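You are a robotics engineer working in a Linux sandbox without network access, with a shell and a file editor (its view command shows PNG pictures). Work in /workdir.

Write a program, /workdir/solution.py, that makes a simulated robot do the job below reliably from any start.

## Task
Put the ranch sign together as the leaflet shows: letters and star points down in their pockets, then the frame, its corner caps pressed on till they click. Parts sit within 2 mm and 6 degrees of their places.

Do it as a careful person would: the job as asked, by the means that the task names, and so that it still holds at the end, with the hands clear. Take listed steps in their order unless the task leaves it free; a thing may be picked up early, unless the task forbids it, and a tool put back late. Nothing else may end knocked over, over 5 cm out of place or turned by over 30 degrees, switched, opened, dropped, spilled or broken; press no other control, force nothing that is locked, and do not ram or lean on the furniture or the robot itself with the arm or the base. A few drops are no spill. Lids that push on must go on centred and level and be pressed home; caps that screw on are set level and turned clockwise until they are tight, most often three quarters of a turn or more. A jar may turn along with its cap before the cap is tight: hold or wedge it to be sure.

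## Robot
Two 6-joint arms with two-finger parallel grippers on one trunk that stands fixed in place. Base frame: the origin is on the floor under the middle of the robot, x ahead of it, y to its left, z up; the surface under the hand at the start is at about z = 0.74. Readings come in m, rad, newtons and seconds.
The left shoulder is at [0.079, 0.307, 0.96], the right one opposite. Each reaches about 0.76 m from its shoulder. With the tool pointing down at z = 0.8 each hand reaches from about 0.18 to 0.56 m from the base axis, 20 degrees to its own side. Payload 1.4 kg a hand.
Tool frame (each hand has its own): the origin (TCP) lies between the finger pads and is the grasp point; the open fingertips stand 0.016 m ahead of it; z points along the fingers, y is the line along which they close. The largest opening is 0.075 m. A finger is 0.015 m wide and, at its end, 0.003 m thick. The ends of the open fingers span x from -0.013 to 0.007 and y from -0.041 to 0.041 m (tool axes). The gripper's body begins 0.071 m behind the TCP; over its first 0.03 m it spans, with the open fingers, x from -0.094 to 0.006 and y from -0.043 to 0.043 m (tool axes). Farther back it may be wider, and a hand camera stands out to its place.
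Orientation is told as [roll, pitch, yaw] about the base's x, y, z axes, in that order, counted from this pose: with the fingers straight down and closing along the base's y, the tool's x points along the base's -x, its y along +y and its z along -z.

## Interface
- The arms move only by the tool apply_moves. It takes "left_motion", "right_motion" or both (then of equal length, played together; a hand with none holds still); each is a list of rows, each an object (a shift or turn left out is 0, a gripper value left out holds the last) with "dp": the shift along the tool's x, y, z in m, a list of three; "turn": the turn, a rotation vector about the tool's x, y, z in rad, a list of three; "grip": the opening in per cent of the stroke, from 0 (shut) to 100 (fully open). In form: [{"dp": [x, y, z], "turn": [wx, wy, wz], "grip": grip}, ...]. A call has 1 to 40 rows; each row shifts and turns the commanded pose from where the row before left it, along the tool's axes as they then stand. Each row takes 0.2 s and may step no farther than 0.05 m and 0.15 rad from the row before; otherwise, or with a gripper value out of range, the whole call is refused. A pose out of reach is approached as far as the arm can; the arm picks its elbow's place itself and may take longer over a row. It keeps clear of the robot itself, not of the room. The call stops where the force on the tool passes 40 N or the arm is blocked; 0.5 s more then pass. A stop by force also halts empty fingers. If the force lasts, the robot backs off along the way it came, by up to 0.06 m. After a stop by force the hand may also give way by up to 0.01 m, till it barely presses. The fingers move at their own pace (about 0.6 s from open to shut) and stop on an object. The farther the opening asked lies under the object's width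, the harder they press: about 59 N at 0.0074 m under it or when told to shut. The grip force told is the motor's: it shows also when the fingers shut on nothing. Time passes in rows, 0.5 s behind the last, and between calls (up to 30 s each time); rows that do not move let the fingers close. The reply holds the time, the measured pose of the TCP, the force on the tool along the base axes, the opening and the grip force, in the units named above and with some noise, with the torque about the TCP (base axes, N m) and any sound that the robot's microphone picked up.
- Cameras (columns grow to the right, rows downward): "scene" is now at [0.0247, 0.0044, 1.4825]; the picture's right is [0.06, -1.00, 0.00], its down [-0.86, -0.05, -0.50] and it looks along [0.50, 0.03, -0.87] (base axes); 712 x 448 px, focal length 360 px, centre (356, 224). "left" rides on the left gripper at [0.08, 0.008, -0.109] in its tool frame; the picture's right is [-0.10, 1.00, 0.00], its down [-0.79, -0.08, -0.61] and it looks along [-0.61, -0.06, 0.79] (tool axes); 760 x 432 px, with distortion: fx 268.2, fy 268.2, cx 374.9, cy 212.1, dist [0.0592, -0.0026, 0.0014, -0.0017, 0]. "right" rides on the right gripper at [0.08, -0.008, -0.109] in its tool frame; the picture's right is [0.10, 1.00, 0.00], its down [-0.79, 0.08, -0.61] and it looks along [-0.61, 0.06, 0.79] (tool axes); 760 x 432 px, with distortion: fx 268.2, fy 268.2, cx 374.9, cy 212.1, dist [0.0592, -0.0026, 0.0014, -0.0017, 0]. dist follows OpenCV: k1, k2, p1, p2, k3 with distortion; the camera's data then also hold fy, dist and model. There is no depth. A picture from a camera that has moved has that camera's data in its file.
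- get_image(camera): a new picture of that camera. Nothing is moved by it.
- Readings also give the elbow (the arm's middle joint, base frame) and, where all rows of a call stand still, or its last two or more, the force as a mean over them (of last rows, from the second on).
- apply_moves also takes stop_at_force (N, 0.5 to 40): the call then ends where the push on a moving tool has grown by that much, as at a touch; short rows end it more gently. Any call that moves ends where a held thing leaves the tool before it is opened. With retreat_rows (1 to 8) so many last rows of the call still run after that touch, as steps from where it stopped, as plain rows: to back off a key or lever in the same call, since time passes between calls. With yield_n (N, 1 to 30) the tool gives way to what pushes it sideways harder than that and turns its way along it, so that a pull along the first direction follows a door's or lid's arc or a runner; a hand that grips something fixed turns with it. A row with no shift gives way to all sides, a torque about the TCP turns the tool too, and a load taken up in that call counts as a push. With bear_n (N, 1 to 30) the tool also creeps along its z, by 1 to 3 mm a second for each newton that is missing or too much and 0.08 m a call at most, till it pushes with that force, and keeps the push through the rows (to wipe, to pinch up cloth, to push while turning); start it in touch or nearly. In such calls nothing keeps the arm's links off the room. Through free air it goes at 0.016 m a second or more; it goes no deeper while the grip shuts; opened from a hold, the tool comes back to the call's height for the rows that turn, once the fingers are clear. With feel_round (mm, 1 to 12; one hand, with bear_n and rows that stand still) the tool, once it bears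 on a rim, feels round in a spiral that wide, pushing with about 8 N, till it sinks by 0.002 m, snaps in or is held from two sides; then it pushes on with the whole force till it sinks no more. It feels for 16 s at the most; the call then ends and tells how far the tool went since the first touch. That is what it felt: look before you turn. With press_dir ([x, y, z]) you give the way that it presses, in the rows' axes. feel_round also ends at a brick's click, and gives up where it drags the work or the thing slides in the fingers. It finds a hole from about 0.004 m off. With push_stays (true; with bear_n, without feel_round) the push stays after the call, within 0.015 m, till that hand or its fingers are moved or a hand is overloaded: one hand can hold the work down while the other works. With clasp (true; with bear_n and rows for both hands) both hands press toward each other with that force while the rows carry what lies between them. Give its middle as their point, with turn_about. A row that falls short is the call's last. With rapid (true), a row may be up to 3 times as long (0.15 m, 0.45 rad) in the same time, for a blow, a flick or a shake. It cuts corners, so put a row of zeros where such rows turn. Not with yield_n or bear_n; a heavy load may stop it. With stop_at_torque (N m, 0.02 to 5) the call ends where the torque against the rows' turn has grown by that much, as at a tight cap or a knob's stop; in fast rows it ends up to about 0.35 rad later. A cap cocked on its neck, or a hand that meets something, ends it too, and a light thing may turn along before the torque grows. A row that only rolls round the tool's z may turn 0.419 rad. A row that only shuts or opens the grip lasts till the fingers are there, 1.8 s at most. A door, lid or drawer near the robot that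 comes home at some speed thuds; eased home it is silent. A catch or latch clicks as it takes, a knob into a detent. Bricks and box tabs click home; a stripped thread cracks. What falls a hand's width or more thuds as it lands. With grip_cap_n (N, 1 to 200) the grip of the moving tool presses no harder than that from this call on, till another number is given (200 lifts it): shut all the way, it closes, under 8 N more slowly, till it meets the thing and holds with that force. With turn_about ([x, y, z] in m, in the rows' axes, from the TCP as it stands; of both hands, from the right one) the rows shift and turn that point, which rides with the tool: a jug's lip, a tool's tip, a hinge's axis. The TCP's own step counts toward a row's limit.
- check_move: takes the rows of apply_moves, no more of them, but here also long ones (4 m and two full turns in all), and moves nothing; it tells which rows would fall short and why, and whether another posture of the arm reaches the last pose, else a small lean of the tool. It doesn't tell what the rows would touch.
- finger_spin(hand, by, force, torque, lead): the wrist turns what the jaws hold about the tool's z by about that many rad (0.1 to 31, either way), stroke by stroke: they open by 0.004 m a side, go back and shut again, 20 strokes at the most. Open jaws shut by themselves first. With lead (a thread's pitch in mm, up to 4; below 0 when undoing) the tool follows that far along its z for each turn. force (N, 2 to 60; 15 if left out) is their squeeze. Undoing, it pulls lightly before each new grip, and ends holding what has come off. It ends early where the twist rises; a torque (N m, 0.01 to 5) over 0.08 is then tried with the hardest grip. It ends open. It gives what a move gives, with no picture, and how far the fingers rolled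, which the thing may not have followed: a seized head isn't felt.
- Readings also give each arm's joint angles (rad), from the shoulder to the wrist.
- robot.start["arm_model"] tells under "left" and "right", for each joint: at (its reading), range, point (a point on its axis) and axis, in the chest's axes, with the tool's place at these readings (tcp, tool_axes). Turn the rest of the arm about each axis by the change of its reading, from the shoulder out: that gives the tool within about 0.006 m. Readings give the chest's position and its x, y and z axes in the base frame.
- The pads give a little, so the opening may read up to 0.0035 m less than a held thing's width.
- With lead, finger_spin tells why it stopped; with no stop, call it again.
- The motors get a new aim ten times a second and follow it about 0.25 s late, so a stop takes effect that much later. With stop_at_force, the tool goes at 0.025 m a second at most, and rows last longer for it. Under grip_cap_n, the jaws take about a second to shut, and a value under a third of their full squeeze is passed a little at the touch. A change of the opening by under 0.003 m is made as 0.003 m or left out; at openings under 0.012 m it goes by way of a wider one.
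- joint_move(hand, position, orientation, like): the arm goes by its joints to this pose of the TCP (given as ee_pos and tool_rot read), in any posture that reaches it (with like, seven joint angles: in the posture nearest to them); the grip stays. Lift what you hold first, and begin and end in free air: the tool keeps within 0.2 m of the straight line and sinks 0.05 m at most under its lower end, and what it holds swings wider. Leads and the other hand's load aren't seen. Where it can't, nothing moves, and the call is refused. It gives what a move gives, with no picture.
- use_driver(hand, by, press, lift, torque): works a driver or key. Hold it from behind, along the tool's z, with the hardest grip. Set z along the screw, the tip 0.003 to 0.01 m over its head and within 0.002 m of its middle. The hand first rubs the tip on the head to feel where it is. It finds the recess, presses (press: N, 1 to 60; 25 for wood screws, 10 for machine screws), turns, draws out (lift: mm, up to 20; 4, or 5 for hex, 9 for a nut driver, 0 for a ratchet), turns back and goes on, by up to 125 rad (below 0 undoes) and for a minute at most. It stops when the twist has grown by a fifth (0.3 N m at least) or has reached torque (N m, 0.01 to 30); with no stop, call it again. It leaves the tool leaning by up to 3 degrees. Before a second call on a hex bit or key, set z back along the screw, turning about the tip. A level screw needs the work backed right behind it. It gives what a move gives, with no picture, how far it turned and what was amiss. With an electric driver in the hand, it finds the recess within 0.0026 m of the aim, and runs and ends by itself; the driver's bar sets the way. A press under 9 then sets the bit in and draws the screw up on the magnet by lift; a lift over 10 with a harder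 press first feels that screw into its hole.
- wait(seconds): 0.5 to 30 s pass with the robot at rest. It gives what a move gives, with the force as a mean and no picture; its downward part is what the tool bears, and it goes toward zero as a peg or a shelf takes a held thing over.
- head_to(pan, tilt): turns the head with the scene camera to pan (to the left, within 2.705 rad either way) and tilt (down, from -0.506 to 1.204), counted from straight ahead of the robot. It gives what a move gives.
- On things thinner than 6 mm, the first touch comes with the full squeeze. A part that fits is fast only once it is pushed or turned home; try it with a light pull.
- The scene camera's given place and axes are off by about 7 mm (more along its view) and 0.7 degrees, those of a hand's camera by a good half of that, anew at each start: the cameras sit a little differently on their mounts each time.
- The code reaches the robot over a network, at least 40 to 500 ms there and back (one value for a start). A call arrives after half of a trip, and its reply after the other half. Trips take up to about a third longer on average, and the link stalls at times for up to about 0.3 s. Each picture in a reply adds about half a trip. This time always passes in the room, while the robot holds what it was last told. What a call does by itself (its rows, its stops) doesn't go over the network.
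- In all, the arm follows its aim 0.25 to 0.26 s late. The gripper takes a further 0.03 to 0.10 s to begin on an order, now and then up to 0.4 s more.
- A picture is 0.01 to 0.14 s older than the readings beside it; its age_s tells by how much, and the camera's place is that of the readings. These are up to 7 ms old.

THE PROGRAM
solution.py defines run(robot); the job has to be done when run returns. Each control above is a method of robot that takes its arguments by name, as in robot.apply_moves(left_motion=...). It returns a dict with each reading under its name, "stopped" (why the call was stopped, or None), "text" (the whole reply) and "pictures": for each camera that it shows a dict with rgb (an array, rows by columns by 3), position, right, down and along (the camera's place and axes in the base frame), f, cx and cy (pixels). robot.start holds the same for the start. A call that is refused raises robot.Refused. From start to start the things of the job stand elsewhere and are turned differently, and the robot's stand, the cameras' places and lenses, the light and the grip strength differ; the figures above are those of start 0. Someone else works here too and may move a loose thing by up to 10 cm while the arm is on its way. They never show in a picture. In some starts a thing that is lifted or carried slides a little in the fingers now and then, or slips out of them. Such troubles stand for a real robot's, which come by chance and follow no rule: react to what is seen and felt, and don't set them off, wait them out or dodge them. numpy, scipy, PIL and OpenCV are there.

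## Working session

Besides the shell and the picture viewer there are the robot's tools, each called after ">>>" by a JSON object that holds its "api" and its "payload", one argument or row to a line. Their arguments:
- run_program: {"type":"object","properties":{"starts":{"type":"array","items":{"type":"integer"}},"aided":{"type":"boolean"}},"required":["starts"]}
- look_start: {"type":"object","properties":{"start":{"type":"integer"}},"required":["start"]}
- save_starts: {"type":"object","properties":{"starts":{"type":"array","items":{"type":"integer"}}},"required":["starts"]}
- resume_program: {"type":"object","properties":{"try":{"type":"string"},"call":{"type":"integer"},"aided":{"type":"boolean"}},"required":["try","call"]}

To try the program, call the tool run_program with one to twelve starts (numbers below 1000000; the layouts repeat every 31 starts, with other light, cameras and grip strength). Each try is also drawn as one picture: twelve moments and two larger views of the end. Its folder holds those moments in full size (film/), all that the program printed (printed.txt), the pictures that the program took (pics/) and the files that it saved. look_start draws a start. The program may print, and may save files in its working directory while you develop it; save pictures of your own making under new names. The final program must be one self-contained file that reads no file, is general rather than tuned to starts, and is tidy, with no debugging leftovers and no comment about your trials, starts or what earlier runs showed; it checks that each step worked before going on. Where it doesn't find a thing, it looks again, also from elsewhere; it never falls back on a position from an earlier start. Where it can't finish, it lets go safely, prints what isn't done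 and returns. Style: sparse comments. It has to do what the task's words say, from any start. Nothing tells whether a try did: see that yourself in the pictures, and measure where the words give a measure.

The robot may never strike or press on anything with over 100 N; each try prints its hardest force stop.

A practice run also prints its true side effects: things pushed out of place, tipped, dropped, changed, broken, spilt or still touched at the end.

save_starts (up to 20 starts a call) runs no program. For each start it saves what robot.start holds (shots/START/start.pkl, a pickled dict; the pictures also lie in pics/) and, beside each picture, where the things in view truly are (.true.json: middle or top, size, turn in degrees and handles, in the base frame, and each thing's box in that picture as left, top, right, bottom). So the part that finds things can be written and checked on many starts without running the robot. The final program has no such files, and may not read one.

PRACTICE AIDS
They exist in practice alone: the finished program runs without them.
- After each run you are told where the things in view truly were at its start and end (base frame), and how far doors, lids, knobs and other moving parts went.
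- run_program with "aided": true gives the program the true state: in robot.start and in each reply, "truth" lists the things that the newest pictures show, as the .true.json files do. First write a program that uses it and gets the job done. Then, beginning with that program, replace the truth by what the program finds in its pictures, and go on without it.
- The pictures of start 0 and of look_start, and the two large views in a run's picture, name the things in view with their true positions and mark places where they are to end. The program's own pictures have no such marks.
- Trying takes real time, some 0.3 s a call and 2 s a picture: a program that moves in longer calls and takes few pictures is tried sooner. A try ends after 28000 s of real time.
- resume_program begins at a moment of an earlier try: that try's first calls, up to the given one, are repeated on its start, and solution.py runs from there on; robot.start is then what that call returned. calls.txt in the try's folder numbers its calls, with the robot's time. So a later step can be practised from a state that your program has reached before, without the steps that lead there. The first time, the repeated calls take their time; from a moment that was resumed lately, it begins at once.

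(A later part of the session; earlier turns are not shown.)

```bash
cd /workdir; ls; wc -l src/*.py; cat src/i_job.py
```

```text
dev
pics
runs
shots
solution.py
src
start0
view
   97 src/a_geom.py
   72 src/b_mesh.py
  118 src/c_parts.py
  221 src/d_view.py
  283 src/e_arm.py
  198 src/f_bench.py
  223 src/g_survey.py
  262 src/h_plan.py
  248 src/i_job.py
 1722 total


# ---------------------------------------------------------------- the job

STAGES = (LETTER_KINDS, [STAR], [SHORT], [LONG], [CAP])
PARKS = {"left": tool((0.28, 0.49, 1.08), 0.72, 0.7), "right": tool((0.33, -0.39, 1.08), -0.32, 0.7)}


class Job:
    def __init__(self, robot):
        self.link = Link(robot)
        self.arms = [Arm(self.link, side) for side in PARKS]
        self.bench, self.busy, self.last = None, None, None
        self.ready, self.sour = set(), Counter()

    def move_to(self, arm, T, opening=None):
        arm.travel(T, self.bench.blocks(arm.held), opening)

    def park(self):
        if self.busy:
            self.move_to(self.busy, PARKS[self.busy.side])
        self.busy = None

    def look(self):
        """Finds the loose parts anew with the head's camera."""
        self.park()
        hands = [apply(arm.at, HAND_POINTS + HAND_OPENS * arm.width) for arm in self.arms]
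        survey = Survey(self.link.picture("scene"), self.bench, hands)
        if survey.camera is None:
            raise Trouble("the board isn't in sight")
        bench = self.bench = survey.bench
        found = survey.loose_parts()
        bench.parts = [p for p in bench.parts if p.place is not None] + found
        bench.others = survey.obstacles(found)
        note('look', bench.board[:2, 3], len(bench.parts), len(bench.others), bool(bench.leaflet), [(p.kind.name, round(float(p.score), 2)) for p in found if p.score < 0.75])  #DEV

    def use(self, arm):
        """Lets this arm work; the first time, it looks at the board from several sides to learn where it is."""
        if self.busy is not arm:
            self.park()
        self.busy = arm
        if arm in self.ready:
            return
        way = (self.bench.board[:3, 3] - arm.body.shoulder)[:2]
        far, heading, seen = norm(way), np.arctan2(way[1], way[0]), 0
        for k, (short, most, z, turn, lean) in enumerate(((0.12, 0.42, 0.89, 0, 0), (0.05, 0.47, 0.84, 0.7, 0),
                                                          (0.05, 0.47, 0.84, -0.7, 0), (0, 0.58, 0.83, 0, 0.55))):
            spot = arm.body.shoulder[:2] + way / far * np.clip(far - short, 0.27, most)
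            self.move_to(arm, tool((*spot, z), heading + turn * arm.sign, lean))
            sight = Sight(self.bench, arm)
            if k == 0:
                sight.own_hand()
            seen += sight.board(8)
        note('calibrated', arm.side, seen)  #DEV
        if seen < 3:
            raise Trouble("the hand's camera doesn't find the board")
        self.ready.add(arm)

    def find(self, arm, part, T, opening):
        """Goes above the tool pose T and finds the part there."""
        self.move_to(arm, shift(z=RISE) @ T, opening)
        sight = Sight(self.bench, arm)
        sight.board(1)
        start = part.T
        for loose in (5, 12):
            arm.body.mark(start, spread(loose, loose, 0, 0, 0, bool(part.kind.period) * loose * 0.025 / max(part.kind.radius, 0.025) + 0.01))
            if sight.lying(part):
                return
        raise Trouble("the part isn't where it was")

    def take(self, move):
        arm, part, grasp = move.arm, move.part, move.grasp
        part.T = move.start
        gap = room(self.bench.blocks(part), np.array([part.T @ grasp.T]), grasp.width + 0.008)[0]
        self.find(arm, part, part.T @ grasp.T, grasp.width + np.clip(0.004 + 2 * gap, 0.008, 0.014))
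        arm.go(part.T @ grasp.T)
        if not Sight(self.bench, arm).lying(part):
            raise Trouble("the part isn't between the fingers")
        miss = to_vec(inv(part.T) @ arm.at @ inv(grasp.T))
        note('miss', mmdeg(inv(part.T) @ arm.at @ inv(grasp.T))[:3], end=' ')  #DEV
        if norm(apply(inv(part.T) @ arm.at @ inv(grasp.T), grasp.pinch) - grasp.pinch) > 0.003 or abs(miss[2]) > 0.002:
            arm.go(shift(z=0.006) @ part.T @ grasp.T)
            arm.go(part.T @ grasp.T)
            note('->', mmdeg(inv(part.T) @ arm.at @ inv(grasp.T))[:3], end=' ')  #DEV
        arm.grip(0)
        note('w%.1f' % ((arm.width - grasp.width) * 1e3))  #DEV
        if not -0.004 < arm.width - grasp.width < 0.002:
            arm.grip(grasp.width + 0.01)
            raise Trouble("the fingers didn't close on the part")
        arm.held, arm.grasp = part, grasp.squeezed(inv(arm.at) @ part.T)
        arm.taken, part.place = arm.grasp, None

    def hover(self, arm, T):
        """Brings the held part to T and measures it and the board from there."""
        T = T @ inv(arm.grasp)
        if norm((arm.at - T)[:2, 3]) < 0.02:
            arm.go(shift(z=T[2, 3] - arm.at[2, 3]) @ arm.at, 0.01)
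            arm.go(T)
        else:
            self.move_to(arm, T)
        sight = Sight(self.bench, arm)
        sight.board()
        if not sight.in_hand():
            raise Trouble("the part doesn't show between the fingers")

    def let_go(self, arm, T, spare):
        part, arm.held = arm.held, None
        part.T = T
        arm.grip(arm.width + spare)
        arm.go(shift(z=RISE) @ arm.at, 0.012)

    def set_down(self, arm, T):
        self.hover(arm, shift(z=0.012) @ T)
        down, middle = shift(z=-0.001) @ T @ inv(arm.grasp), arm.grasp[:3, 3]
        arm.work([(4, down, np.zeros(3), middle), (3, down, np.array([0, 0, -2.5]), middle)])
        note('down', mmdeg(inv(T) @ arm.at @ arm.grasp))  #DEV
        self.let_go(arm, level(arm.at @ arm.grasp, T[2, 3]), 0.009)

    def seat(self, arm, goal, entry):
        """Dips one corner into the pocket, slides it home, lays the part level and wiggles it down."""
        back, corner, middle = inv(arm.grasp), apply(arm.grasp, entry.point), arm.grasp[:3, 3]
        axes = goal[:3, :3] @ np.array([-entry.across, -entry.along, (0, 0, -1), np.cross(entry.across, (0, 0, 1))]).T
        home = (0, 0, -POCKET, 0)
        steps = [(5, (1, 1, -1, 1), (0, 0, 0, 0), corner), (2, (1, 1, -1.2, 1), (0, 0, 2.5, 0), corner),
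                 (4, (0, 1, -2.5, 1), (3, 0.5, 2.5, 0), corner), (4, (0, 0, -4, 1), (1.5, 3.5, 3, 0), corner),
                 (5, (0, 0, -POCKET, 0.4), (2, 2, 4, 0), corner), (3, home, (0, 0, 5, 0), middle)]
        steps += [(2, (*home, yaw), (a, 0, 6, b), middle) for yaw, a, b in ((2, -2.5, 0), (-2, 0, 2.5), (-2, 2.5, 0), (2, 0, -2.5))]
        steps += [(3, home, (0, 0, 1, 0), middle)]
        arm.work([(rows, goal @ entry.pose(*state) @ back, axes @ force, point) for rows, state, force, point in steps])
        note('end', mmdeg(inv(goal) @ arm.at @ arm.grasp), end=' ')  #DEV
        return (arm.at @ arm.grasp - goal)[2, 3] < 0.005 and self.shows_home(arm, arm.held, goal)

    def shows_home(self, arm, part, goal):
        body = arm.body
        state = body.z.copy(), body.P.copy()
        sight = Sight(self.bench, arm)
        body.P[21:27, 21:27] += np.diag(spread(1, 1, 1, 0.3, 0.3, 0.3) ** 2)
        sight.board()
        part.T, part.place = goal, -1
        home = sight.seated(part)
        part.place, (body.z, body.P) = None, state
        return home

    def thread(self, arm, goal, entry):
        """Feels for the pin with the part's near hole, then for the other pin with its far hole, and sinks it."""
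        back, mouth, kind = inv(arm.grasp), apply(arm.grasp, entry.point), arm.held.kind

        def play(*steps):
            arm.work([(rows, goal @ entry.pose(*state) @ back, np.array([0, 0, -force]), mouth)
                      for rows, state, force in steps])
            note('(%.1f %.1f %.1f)' % tuple((apply(inv(goal) @ arm.at, mouth) - (entry.point[0], 0, entry.top)) * 1e3), end=' ')  #DEV
            return (entry.top - apply(inv(goal) @ arm.at, mouth)[2]) / MM

        first = sunk = play((4, (0, 0, -1, 1), 0), (3, (0, 0, -1, 1), 2.5))
        for radii in ((3, 6), (6, 9), (9, 4)):
            if sunk > min(first + 2, 3.5):
                break
            turns = zip(np.linspace(*radii, 12), np.arange(12) * np.pi / 4 + radii[0])
            sunk = play(*[(1, (r * np.cos(a), r * np.sin(a), -1, 1), 2.5) for r, a in turns])
        if sunk <= min(first + 2, 3.5):
            return False
        if kind is CAP:
            return self.press(arm, play)
        swing = 0.010 / (2 * entry.point[0])
        play((4, (0, 0, -5, 0), 1), *[(rows, (0, 0, -5, -0.1, k * swing), 1) for rows, k in ((3, 1), (6, -1), (3, 0))])
        sunk = play((6, (0, 0, -entry.depth, 0), 2), (2, (0, 0, -entry.depth, 0), 4), (2, (0, 0, -entry.depth, 0), 1))
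        note('end', mmdeg(inv(goal) @ arm.at @ arm.grasp), end=' ')  #DEV
        return (arm.at @ arm.grasp - goal)[2, 3] < (entry.top - entry.point[2]) - entry.depth * MM + 0.005

    def press(self, arm, play):
        for force in (12, 20, 28):
            play((4, (0, 0, -8.5, 0), force), (2, (0, 0, -8.5, 0), force))
            note(arm.reading('contact_force'), self.link.now.get('sound'), end=' ')  #DEV
            if self.link.now.get("sound"):
                break
        clicked = bool(self.link.now.get("sound"))
        play((4, (0, 0, -8.5, 0), 0))
        return clicked

    def fit_in(self, move):
        arm, part, goal = move.arm, move.part, move.end
        for k in range(4):
            entry = move.entries[k % len(move.entries)]
            note('  try', ENTRIES[part.kind].index(entry), end=' ')  #DEV
            self.hover(arm, goal @ entry.hover)
            home = (self.seat if isinstance(entry, Entry) else self.thread)(arm, goal, entry)
            note('HOME' if home else 'FAIL')  #DEV
            if home:
                self.let_go(arm, goal, 0.005)
                home = self.shows_home(arm, part, goal)
                note('  LEFT', home, truth_of(part, goal))  #DEV
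                part.place = move.place
                return
        raise Trouble("the part doesn't go in")

    def put_back(self, move):
        arm = move.arm
        try:
            if arm.held and arm.width > move.grasp.width - 0.005:
                T = move.start @ inv(arm.grasp)
                self.move_to(arm, shift(z=0.012) @ T)
                arm.go(T, 0.005)
                self.let_go(arm, move.start, 0.009)
        except Trouble:
            arm.grip(move.grasp.width + 0.01)
        arm.held = None

    def carry(self, move):
        arm = move.arm
        note('%.0f' % self.link.now['clock'], move.part.kind.name, arm.side, 'lean', round(move.grasp.lean / DEG), 'to', move.place, end=' ')  #DEV
        try:
            self.use(arm)
            self.take(move)
            if move.place is None:
                self.set_down(arm, move.end)
            else:
                self.fit_in(move)
            self.last = move.part
        except Trouble as trouble:
            note('\nTROUBLE', trouble)  #DEV
            self.sour[arm, move.grasp] += 1
            self.put_back(move)
            self.look()

    def advance(self, kinds):
        parts = sorted(self.bench.loose(kinds), key=lambda p: (p is not self.last, KINDS.index(p.kind),
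                                                               norm((p.T - self.bench.board)[:2, 3])))
        for part in parts:
            move = Planner(self.bench, self.arms, part, self.sour).best()
            if move:
                self.carry(move)
                return True
        return False

    def run(self):
        for arm in self.arms:
            arm.jump(PARKS[arm.side])
        self.link.call("head_to", pan=0.0, tilt=0.95)
        self.look()
        for kinds in dev_stages(STAGES):
            for _ in range(3 * sum(len(kind.places) for kind in kinds) + 1):
                if not any(self.bench.open_places(kind) for kind in kinds) or not self.advance(kinds):
                    break
        self.park()


def run(robot):
    Job(robot).run()
```

```bash
cd /workdir; cat src/a_geom.py src/c_parts.py src/e_arm.py
```

```text
from collections import Counter

import numpy as np
import cv2
from scipy.ndimage import gaussian_filter1d, maximum_filter1d
from scipy.optimize import least_squares
from scipy.spatial.transform import Rotation

cv2.setNumThreads(1)
MM = 0.001
DEG = np.pi / 180


# ---------------------------------------------------------------- poses

def rx(a):
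    c, s = np.cos(a), np.sin(a)
    return np.array([[1, 0, 0], [0, c, -s], [0, s, c]])


def ry(a):
    c, s = np.cos(a), np.sin(a)
    return np.array([[c, 0, s], [0, 1, 0], [-s, 0, c]])


def rz(a):
    c, s = np.cos(a), np.sin(a)
    return np.array([[c, -s, 0], [s, c, 0], [0, 0, 1]])


def pose(R=None, p=(0, 0, 0)):
    T = np.eye(4)
    if R is not None:
        T[:3, :3] = R
    T[:3, 3] = p
    return T


def shift(x=0.0, y=0.0, z=0.0):
    return pose(None, (x, y, z))


def flat(x, y, z, yaw):
    return pose(rz(yaw), (x, y, z))


def inv(T):
    return pose(T[:3, :3].T, -T[:3, :3].T @ T[:3, 3])


def apply(T, X):
    return np.asarray(X) @ T[:3, :3].T + T[:3, 3]


def to_pose(v):
    return pose(cv2.Rodrigues(np.array(v[3:], float))[0], v[:3])


def to_vec(T):
    return np.r_[T[:3, 3], Rotation.from_matrix(T[:3, :3]).as_rotvec()]


def tidy(T):
    u, _, v = np.linalg.svd(T[:3, :3])
    return pose(u @ v, T[:3, 3])


def between(A, B, part):
    return A @ to_pose(part * to_vec(inv(A) @ B))


def yaw_of(T):
    return np.arctan2(T[1, 0] - T[0, 1], T[0, 0] + T[1, 1])


def tilt_of(T):
    return np.arccos(np.clip(T[2, 2], -1, 1))


def wrap(a, period=2 * np.pi):
    return (a + period / 2) % period - period / 2


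def norm(v):
    return float(np.linalg.norm(v))


def spread(x, y, z, tilt_x, tilt_y, yaw):
    """A pose's uncertainty, given in mm and degrees."""
    return np.array([x * MM, y * MM, z * MM, tilt_x * DEG, tilt_y * DEG, yaw * DEG])


def carried(sigma, T):
    """The covariance of a pose T that rides on a frame with this uncertainty."""
    A = np.kron(np.eye(2), T[:3, :3].T)
    A[:3, 3:] = T[:3, :3].T @ np.cross(np.eye(3), T[:3, 3]).T
    return A * sigma ** 2 @ A.T


# ---------------------------------------------------------------- the kit (mm; x right and y up on the sign)

TABLE_Z, FACE_Z = 0.74, 0.7575
POCKET, PIN_TOP = 4.4, 24.5
PINS = box(149, 103)
LETTERS = {
    "R": ([(-20, -26), (-9, -26), (-9, -6), (-2, -6), (7.5, -26), (20, -26), (10, -4.2), (18, 2), (18, 19),
           (11, 26), (-20, 26)], [[(-9, 4.6), (7.2, 4.6), (7.2, 15.8), (-9, 15.8)]]),
    "A": ([(-21, -26), (-9.7, -26), (-7, -16), (7, -16), (9.7, -26), (21, -26), (7, 26), (-7, 26)],
          [[(-4.7, -6.4), (4.7, -6.4), (0.8, 9), (-0.8, 9)]]),
    "N": ([(-20, -26), (-9, -26), (-9, 2), (-7, 2), (8, -26), (20, -26), (20, 26), (9, 26), (9, -2), (7, -2),
           (-8, 26), (-20, 26)], []),
    "C": ([(-20, -18), (-12, -26), (12, -26), (20, -18), (20, -8), (9, -8), (9, -15), (-9, -15), (-9, 15),
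           (9, 15), (9, 8), (20, 8), (20, 18), (12, 26), (-12, 26), (-20, 18)], []),
    "H": ([(-20, -26), (-9, -26), (-9, -5.5), (9, -5.5), (9, -26), (20, -26), (20, 26), (9, 26), (9, 5.5),
           (-9, 5.5), (-9, 26), (-20, 26)], []),
}
KITE = np.array([(0, -23), (10.9, -8.25), (0.9, 23.1), (-0.9, 23.1), (-10.9, -8.25)])
KITE_POCKET = np.array([(0, -23.6), (11.13, -8.05), (0, 27.1), (-11.13, -8.05)])
WOOD, WOOD_SIDE, BORE, IRON = (235, 175, 100), (130, 85, 40), (70, 40, 20), (50, 48, 46)


def grown(outline, by):
    P = np.array(outline, float)
    n = (np.roll(P, -1, 0) - P)[:, ::-1] * (1, -1)
    n /= np.linalg.norm(n, axis=1, keepdims=True)
    m = np.roll(n, 1, 0)
    return P + by * (n + m) / (1 + (n * m).sum(1, keepdims=True))


def letter_shape(name, foot):
    return Shape().prism(LETTERS[name][0], foot, 18, (235, 220, 185), (125, 95, 55), 0, LETTERS[name][1])


def star_shape(foot):
    s = Shape()
    low, high, apex = s.ring(KITE, foot), s.ring(KITE, 16.8), s.ring([(0, -8.2)], 22.9)[0]
    s.band(low, high, (120, 30, 25), 0)
    for k in range(len(KITE)):
        s.face([[high[k - 1], high[k], apex]], (190, 55, 45), 1)
    return s


def rail_shape(half, lap_on_top):
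    s, holes = Shape(), [circle(4.4, x) for x in (11 - half, half - 11)]
    for z, layer in ((0, 0), (8, 2)):
        if (z > 0) == lap_on_top:
            s.prism(box(half, 11), z, z + 8, WOOD, WOOD_SIDE, layer, holes, None, BORE)
        else:
            s.prism(box(half - 22.3, 11), z, z + 8, WOOD, WOOD_SIDE, layer)
    return s


class Kind:
    """A sort of part. Its frame lies in the middle of its underside; period is its symmetry about z."""

    def __init__(self, name, shape, outline, height, period, places, sunk=None):
        self.name, self.shape, self.period = name, shape.done(), period
        self.sunk = sunk.done() if sunk else self.shape
        self.outline, self.height = np.array(outline, float) * MM, height * MM
        self.radius = np.linalg.norm(self.outline, axis=1).max()
        self.places = [flat(x * MM, y * MM, z * MM, yaw) for x, y, z, yaw in places]


LETTER_KINDS = [Kind(name, letter_shape(name, 0), LETTERS[name][0], 18, 2 * np.pi / (1 + (name in "NH")),
                     [(51 * (k - 2), -53.62, -POCKET, 0)], letter_shape(name, POCKET))
                for k, name in enumerate(LETTERS)]
STAR = Kind("star point", star_shape(0), KITE, 23, 2 * np.pi,
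            [(-27.8 * np.sin(a), 30.3 + 27.8 * np.cos(a), -POCKET, a) for a in np.arange(5) * 72 * DEG],
            star_shape(POCKET))
SHORT = Kind("short rail", rail_shape(114, False), box(114, 11), 16, np.pi,
             [(x, 0, 0, np.pi / 2) for x in (149, -149)])
LONG = Kind("long rail", rail_shape(160, True), box(160, 11), 16, np.pi, [(0, y, 0, 0) for y in (103, -103)])
CAP = Kind("cap", Shape().lathe([(9.9, 0), (9.9, 11.7), (8.6, 13.7), (5.2, 15.5), (0.5, 16)], IRON, IRON),
           circle(10), 16, 0, [(x, y, 16, 0) for x, y in PINS])
KINDS = LETTER_KINDS + [STAR, SHORT, LONG, CAP]


def board_shape():
    pockets = [grown(LETTERS[k.name][0], 0.27) + k.places[0][:2, 3] / MM for k in LETTER_KINDS]
    pockets += [KITE_POCKET @ T[:2, :2].T + T[:2, 3] / MM for T in STAR.places]
    s = Shape().prism(box(178.9, 132.8), -17.5, -8.4, (205, 150, 90), (120, 80, 40))
    s.face([s.ring(box(140, 95), -POCKET)], (160, 100, 55), 2)
    return s.prism(box(160, 114.2), -8.4, 0, (105, 72, 52), (40, 22, 12), 3, pockets, -POCKET).done()


def pin_shape(foot):
    return Shape().lathe([(4, foot), (4, PIN_TOP - 1), (3, PIN_TOP)], (130, 100, 55), (235, 195, 135)).done()


BOARD, PIN = board_shape(), {foot: pin_shape(foot) for foot in (0, 8, 16)}

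# The left gripper's outlines as its camera sees them (tool axes, mm), each with the way it goes as the jaws open.
PALM = [(0, [(-0.1, -39.7, -70.7), (0.5, 42.9, -70.8), (-0.5, 42.9, -79.7), (-14.3, 52.2, -83.5),
             (-13.9, 53.2, -120), (-13.8, -47.8, -120), (-17.8, -47.1, -74.1), (2.4, -35.4, -75.6)]),
        (1, [(5.7, -35, -64.8), (7.9, -32.2, -64.5), (5.9, 23.9, -63.1), (4.1, 25.3, -69.1), (-23.5, 25.5, -69),
             (-18.2, -35.6, -70.2), (7.3, -34.9, -69.6)])]
FINGERS = [(-1, [(6, -0.2, 15.6), (6.2, -2.8, 15.5), (6.6, -7.4, -12.1), (6.9, -24.7, -54.2), (7, -24.6, -62.3),
                 (-44.3, -24.6, -62.4), (-46.7, 5.2, -62.5), (-52.3, -1.9, -40.8), (-17.5, -0.2, 1.6),
                 (-4.5, 0, 15.5)]),
           (1, [(6.2, 0.1, 14.9), (-4.4, 0.1, 15.3), (-17.6, 0.1, 0.9), (-45.1, 1.9, -30.6), (-40.6, -2.4, -61.8),
                (4, 25.4, -69.2), (6.2, 23.7, -49.7), (6.7, 7.5, -12.2), (6.3, 2.7, 15.7)])]


def gripper_shape(outlines, sign, width):
    s = Shape()
    for way, line in outlines:
        P = (np.array(line) * MM + (0, way * width / 2, 0)) * (1, sign, 1)
        facing = np.cross(P, np.roll(P, -1, 0)).sum(0) @ (lens_place(sign)[:3, 3] - P.mean(0)) > 0
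        s.face([s.points(P)[::1 if facing else -1]], (52, 50, 48), 0)
    return s.done()


def lens_place(sign):
    axes = [(-0.0979 * sign, 0.9952, 0), (-0.7862, -0.0774 * sign, -0.6131), (-0.6101, -0.06 * sign, 0.7901)]
    return tidy(pose(np.array(axes).T, (0.0803, 0.0079 * sign, -0.1088)))


# ---------------------------------------------------------------- arms

DOWN = np.diag([-1.0, 1, -1])
UPPER, FORE, BEND, WRIST = 0.264, np.hypot(0.245, 0.06), np.arctan2(0.06, 0.245), 0.074
GRIP = np.array([0.044, 0, 0.1663])
JOINT_LOW = np.array([-1.9, -1.5, 0.0, -1.53, -1.53, -2.05])
JOINT_HIGH = np.array([1.9, 2.05, 3.05, 1.53, 1.53, 2.05])
STROKE, CEILING = 0.075, 0.795


def tool(p, heading=0.0, lean=0.0, bank=0.0):
    return pose(rz(heading) @ rx(bank) @ ry(-lean) @ DOWN, p)


def forward(q):
    """The tool's pose seen from the shoulder, and gravity's torque on each joint."""
    a, s, e, w, v, r = q
    pitch = np.pi - s - e - w
    elbow = UPPER * np.sin(s)
    wrist = elbow + FORE * np.sin(s + e - BEND)
    hub = np.array([0.02 + wrist + WRIST * np.sin(pitch), 0,
                    UPPER * np.cos(s) + FORE * np.cos(s + e - BEND) - WRIST * np.cos(pitch)])
    link = ry(-pitch)
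    R = link @ rx(v) @ DOWN @ rz(r)
    arm = R @ (0.009, 0, 0.056)
    hand, twist = hub[0] - 0.02 + arm[0], np.array([-arm[1], arm[0], 0])
    load = 9.8 * np.array([0, 0.65 * elbow + 0.55 * (elbow + wrist) + 1.3 * hand,
                           0.55 * (wrist - elbow) + 1.3 * (hand - elbow), 1.3 * (hand - wrist),
                           1.3 * twist @ link[:, 0], 1.3 * twist @ R[:, 2]])
    return pose(rz(a) @ R, rz(a) @ (hub + R @ GRIP)), load


def backward(T):
    """Joint angles for tool poses seen from the shoulder, and how much reach is left (m)."""
    R = T[..., :3, :3]
    x, y, z = np.moveaxis(T[..., :3, 3] - R @ GRIP, -1, 0)
    a = np.arctan2(y, x)
    c, s = np.cos(a)[..., None], np.sin(a)[..., None]
    out, side = c * R[..., 0, :] + s * R[..., 1, :], c * R[..., 1, :] - s * R[..., 0, :]
    pitch = np.arctan2(out[..., 2], -R[..., 2, 2])
    x, z = np.hypot(x, y) - 0.02 - WRIST * np.sin(pitch), z + WRIST * np.cos(pitch)
    fold = np.arccos(np.clip((x * x + z * z - UPPER ** 2 - FORE ** 2) / (2 * UPPER * FORE), -1, 1))
    lift = np.arctan2(x, z) - np.arctan2(FORE * np.sin(fold), UPPER + FORE * np.cos(fold))
    q = [a, lift, fold + BEND, np.pi - pitch - lift - fold - BEND, np.arcsin(side[..., 2].clip(-1, 1)),
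         np.arctan2(side[..., 0], side[..., 1])]
    return np.stack(q, -1), UPPER + FORE - np.hypot(x, z)


class Trouble(Exception):
    """A step that went wrong."""


class Link:
    """The robot and its newest readings."""

    def __init__(self, robot):
        self.robot, self.now = robot, robot.start

    def call(self, name, **args):
        self.now = getattr(self.robot, name)(**args)
        return self.now

    def picture(self, camera):
        return View(self.robot.get_image(camera=camera)["pictures"][camera])


class Body:
    """Where an arm truly is, given its joint readings: a Kalman filter fed by the hand's camera.

    The state holds joint offsets, joint flex, the shoulder's place, the lens's place on the hand,
    a remainder that holds only near the present posture, and the place of the part to be taken.
    """

    FLEX = np.array([0, 0.0005, 0.001, 0.008, 0.008, 0.008])
    REST = spread(0.7, 0.7, 0.7, 0.2, 0.2, 0.2)
    NOISE = spread(0.12, 0.12, 0.12, 0.04, 0.04, 0.04)

    def __init__(self, sign):
        self.shoulder, self.lens = np.array([0.06, 0.3 * sign, 0.96]), lens_place(sign)
        self.z = np.r_[np.zeros(6), self.FLEX, np.zeros(18)]
        self.P = np.diag(np.r_[np.full(6, 0.03), 0.7 * self.FLEX + 1e-6, 0.012, 0.012, 0.001,
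                               spread(2.3, 2.3, 4.5, 0.25, 0.25, 0.25), self.REST, np.ones(3)] ** 2)
        self.q, self.spot = np.zeros(6), np.eye(4)

    def hand(self, q, z=None):
        z = self.z if z is None else z
        T = forward(q + z[:6] + z[6:12] * forward(q)[1])[0]
        T[:3, 3] += self.shoulder + z[12:15]
        return T @ to_pose(z[21:27])

    def mount(self, z=None):
        return self.lens @ to_pose((self.z if z is None else z)[15:21])

    def camera(self, z=None):
        return self.hand(self.q, z) @ self.mount(z)

    def mark(self, T, sigma):
        self.spot, self.z[27:], self.P[27:], self.P[:, 27:] = T, 0, 0, 0
        self.P[27:, 27:] = np.diag(sigma[[0, 1, 5]] ** 2)

    def marked(self, z=None):
        x, y, yaw = (self.z if z is None else z)[27:]
        return self.spot @ flat(x, y, 0, yaw)

    def rough(self, T):
        """Readings and spare reach for any number of true tool poses."""
        q, slack = backward(shift(*-(self.shoulder + self.z[12:15])) @ T @ inv(to_pose(self.z[21:27])))
        return q - self.z[:6], slack

    def readings(self, T):
        q = aim = self.rough(T)[0]
        for _ in range(2):
            q = aim - self.z[6:12] * forward(q)[1]
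        return q

    def arrive(self, q):
        keep = np.exp(-norm(q - self.q) / 0.8)
        fade = np.r_[np.ones(21), np.full(6, keep), np.ones(3)]
        self.q, self.z, self.P = q, self.z * fade, self.P * np.outer(fade, fade)
        self.P[21:27, 21:27] += np.diag((1 - keep ** 2) * self.REST ** 2 + self.NOISE ** 2)

    def slopes(self, seen):
        """How the pose that seen(state) gives changes with the state."""
        back = inv(seen(self.z))
        return np.array([to_vec(back @ seen(self.z + d)) for d in 1e-5 * np.eye(len(self.z))]).T / 1e-5

    def doubt(self, seen):
        J = self.slopes(seen)
        return J @ self.P @ J.T

    def learn(self, seen, found, noise):
        before = self.z
        for _ in range(3):
            J = self.slopes(seen)
            gain = self.P @ J.T @ np.linalg.inv(J @ self.P @ J.T + noise)
            miss = to_vec(inv(seen(self.z)) @ found)
            self.z = before + gain @ (miss + J @ (self.z - before))
            if norm(miss) < 0.01:
                break
        self.P = self.P - gain @ J @ self.P
        self.P = (self.P + self.P.T) / 2


class Arm:
    """Moves one arm between true poses. The motors' aim leads each joint by its friction and its load."""

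    FRICTION = np.array([4.5, 16, 7, 5, 7, 8]) * 0.001
    SAG = np.array([0, -2, -2.5, 0.7, 0, 0]) * 0.001
    STIFFNESS = np.array([80.0, 80, 80, 10, 10, 10])

    def __init__(self, link, side):
        self.link, self.side, self.sign = link, side, 1 if side == "left" else -1
        self.body, self.held, self.grasp, self.taken = Body(self.sign), None, None, None
        self.take_readings()
        self.rest()

    def rest(self):
        self.aim, self.goal, self.play, self.load = self.body.q, self.body.q, np.zeros(6), np.zeros(6)

    def reading(self, name):
        return self.link.now[self.side + "_" + name]

    def take_readings(self):
        R = Rotation.from_euler("xyz", self.reading("tool_rot")).as_matrix() @ DOWN
        self.body.arrive(backward(pose(R, self.reading("ee_pos") - self.body.shoulder))[0])
        self.width = self.reading("gripper_width")

    @property
    def at(self):
        return self.body.hand(self.body.q)

    def picture(self):
        view = self.link.picture(self.side)
        self.body.arrive(backward(shift(*-self.body.shoulder) @ view.told @ inv(self.body.lens))[0])
        return view

    def send(self, aims, opening=None, **options):
        """Plays joint aims, a row each."""
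        rows = []
        for aim in aims:
            A, B = forward(self.aim)[0], forward(aim)[0]
            step = to_vec(inv(A) @ B)
            n = int(max(norm(step[:3]) / 0.049, norm(step[3:]) / 0.148)) + 1
            poses = [between(A, B, k / n) for k in range(n + 1)]
            for step in (to_vec(inv(P) @ Q) for P, Q in zip(poses, poses[1:])):
                rows.append({"dp": step[:3].tolist(), "turn": step[3:].tolist()})
            self.aim = aim
        if opening is not None:
            rows[0]["grip"] = float(np.clip(100 * opening / STROKE, 0, 100))
        for k in range(0, len(rows), 40):
            stopped = self.link.call("apply_moves", **{self.side + "_motion": rows[k:k + 40]}, **options)["stopped"]
            self.take_readings()
            if stopped:
                self.rest()
                raise Trouble(stopped)

    def follow(self, path, loads=None, opening=None, **options):
        """Goes through these joint readings, with these torques to spare for what the hand pushes on."""
        aims = []
        for q, load in zip(path, np.zeros((len(path), 6)) if loads is None else loads):
            self.play, self.goal, self.load = np.clip(self.play + (q - self.goal) / 0.001, -1, 1), q, load
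            aims.append(q + self.SAG + self.play * self.FRICTION + load / self.STIFFNESS)
        self.send(aims + aims[-1:], opening, **options)

    def line(self, A, B, pace):
        """Readings along a straight line, slowing toward its end."""
        w = to_vec(inv(A) @ B)
        n = int(np.ceil(max(norm(w[:3]) / pace, norm(w[3:]) / 0.13, 1e-6)))
        parts = list(np.arange(1, n + 1) / n)
        if norm(w[:3]) > 0.008:
            parts[-1:] = [1 - 0.35 / n, 1]
        return [self.body.readings(between(A, B, s)) for s in parts]

    def go(self, T, pace=0.015, **options):
        self.follow(self.line(self.at, T, pace), **options)

    def work(self, steps, **options):
        """Plays steps of (rows, the tool's pose, a force to push with, the point of the tool that pushes)."""
        path, loads, last, before = [], [], self.body.hand(self.goal), self.load
        for rows, T, force, point in steps:
            q = self.body.readings(T)
            moves = np.array([apply(self.body.hand(q + d), point) for d in 1e-5 * np.eye(6)])
            load = (moves - apply(self.body.hand(q), point)) @ force / 1e-5
            for s in np.arange(1, rows + 1) / rows:
                path.append(self.body.readings(between(last, T, s)))
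                loads.append(before + s * (load - before))
            last, before = T, load
        self.follow(path, loads, **options)

    def jump(self, T):
        self.aim = self.goal = self.body.readings(T)
        told, self.play = forward(self.aim)[0], np.zeros(6)
        self.link.call("joint_move", hand=self.side, position=(told[:3, 3] + self.body.shoulder).tolist(),
                       orientation=Rotation.from_matrix(told[:3, :3] @ DOWN).as_euler("xyz").tolist())
        self.take_readings()

    def grip(self, opening, force=200):
        self.send([self.aim], opening, grip_cap_n=force)

    def travel(self, T, blocks, opening=None):
        """Rises, swings over by the joints and round what stands tall, and comes down at T."""
        body, here = self.body, self.at
        points = HAND_POINTS + HAND_OPENS * max(self.width, opening or 0)
        if self.held:
            points = np.vstack([points, apply(self.grasp, self.held.shape.V)])

        def lifted(A):
            return shift(z=max(0.0, CEILING - apply(A, points)[:, 2].min())) @ A

        def swing(stops):
            poses = [stops[0]]
            for A, B in zip(stops, stops[1:]):
                a, b = body.readings(A), body.readings(B)
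                n = int(np.ceil(max(norm(A[:3, 3] - B[:3, 3]) / 0.04, np.abs(b - a).max() / 0.12,
                                    norm(to_vec(inv(A) @ B)[3:]) / 0.13, 1)))
                poses += [lifted(body.hand(a + (b - a) * s)) for s in np.arange(1, n + 1) / n]
            X = np.array([apply(A, points) for A in poses])
            gaps = np.min([block.gap(X).min(1) for block in blocks if block.top > CEILING], 0)
            steps = np.arange(len(poses))
            wanted = np.minimum(np.minimum(gaps[0] + 0.004 * steps, gaps[-1] + 0.004 * steps[::-1]), 0.025)
            return 1000 * max((wanted - gaps).max() - 0.002, 0), poses

        start, end, rng = lifted(here), lifted(T), np.random.default_rng(0)
        tight, poses = swing([start, end])
        a, b = body.readings(start), body.readings(end)
        for k in range(80):
            if not tight and (k == 0 or k > 20):
                break
            via = body.hand(a + (b - a) * np.repeat(rng.random(2), 3))
            via = lifted(shift(*rng.uniform((-0.15, -0.1, 0), (0.08, 0.1, 0.06))) @ via)
            if np.isfinite(strain(self, via)):
                tight, poses = min((tight, poses), swing([start, via, end]), key=lambda way: 3 * way[0] + len(way[1]))
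        if k: note('(via', k, round(tight, 1), ')', end=' ')  #DEV
        path = self.line(here, start, 0.025) if start[2, 3] > here[2, 3] + MM else []
        path += [body.readings(A) for A in poses[1:-1] + [between(poses[-2], end, 0.65), end]]
        if end[2, 3] > T[2, 3] + MM:
            path += self.line(end, T, 0.02)
        self.follow(path, None, opening)
        if norm((self.at - T)[:3, 3]) > 0.015:
            note('(resync', mmdeg(inv(T) @ self.at), ')')  #DEV
            self.jump(T)
```

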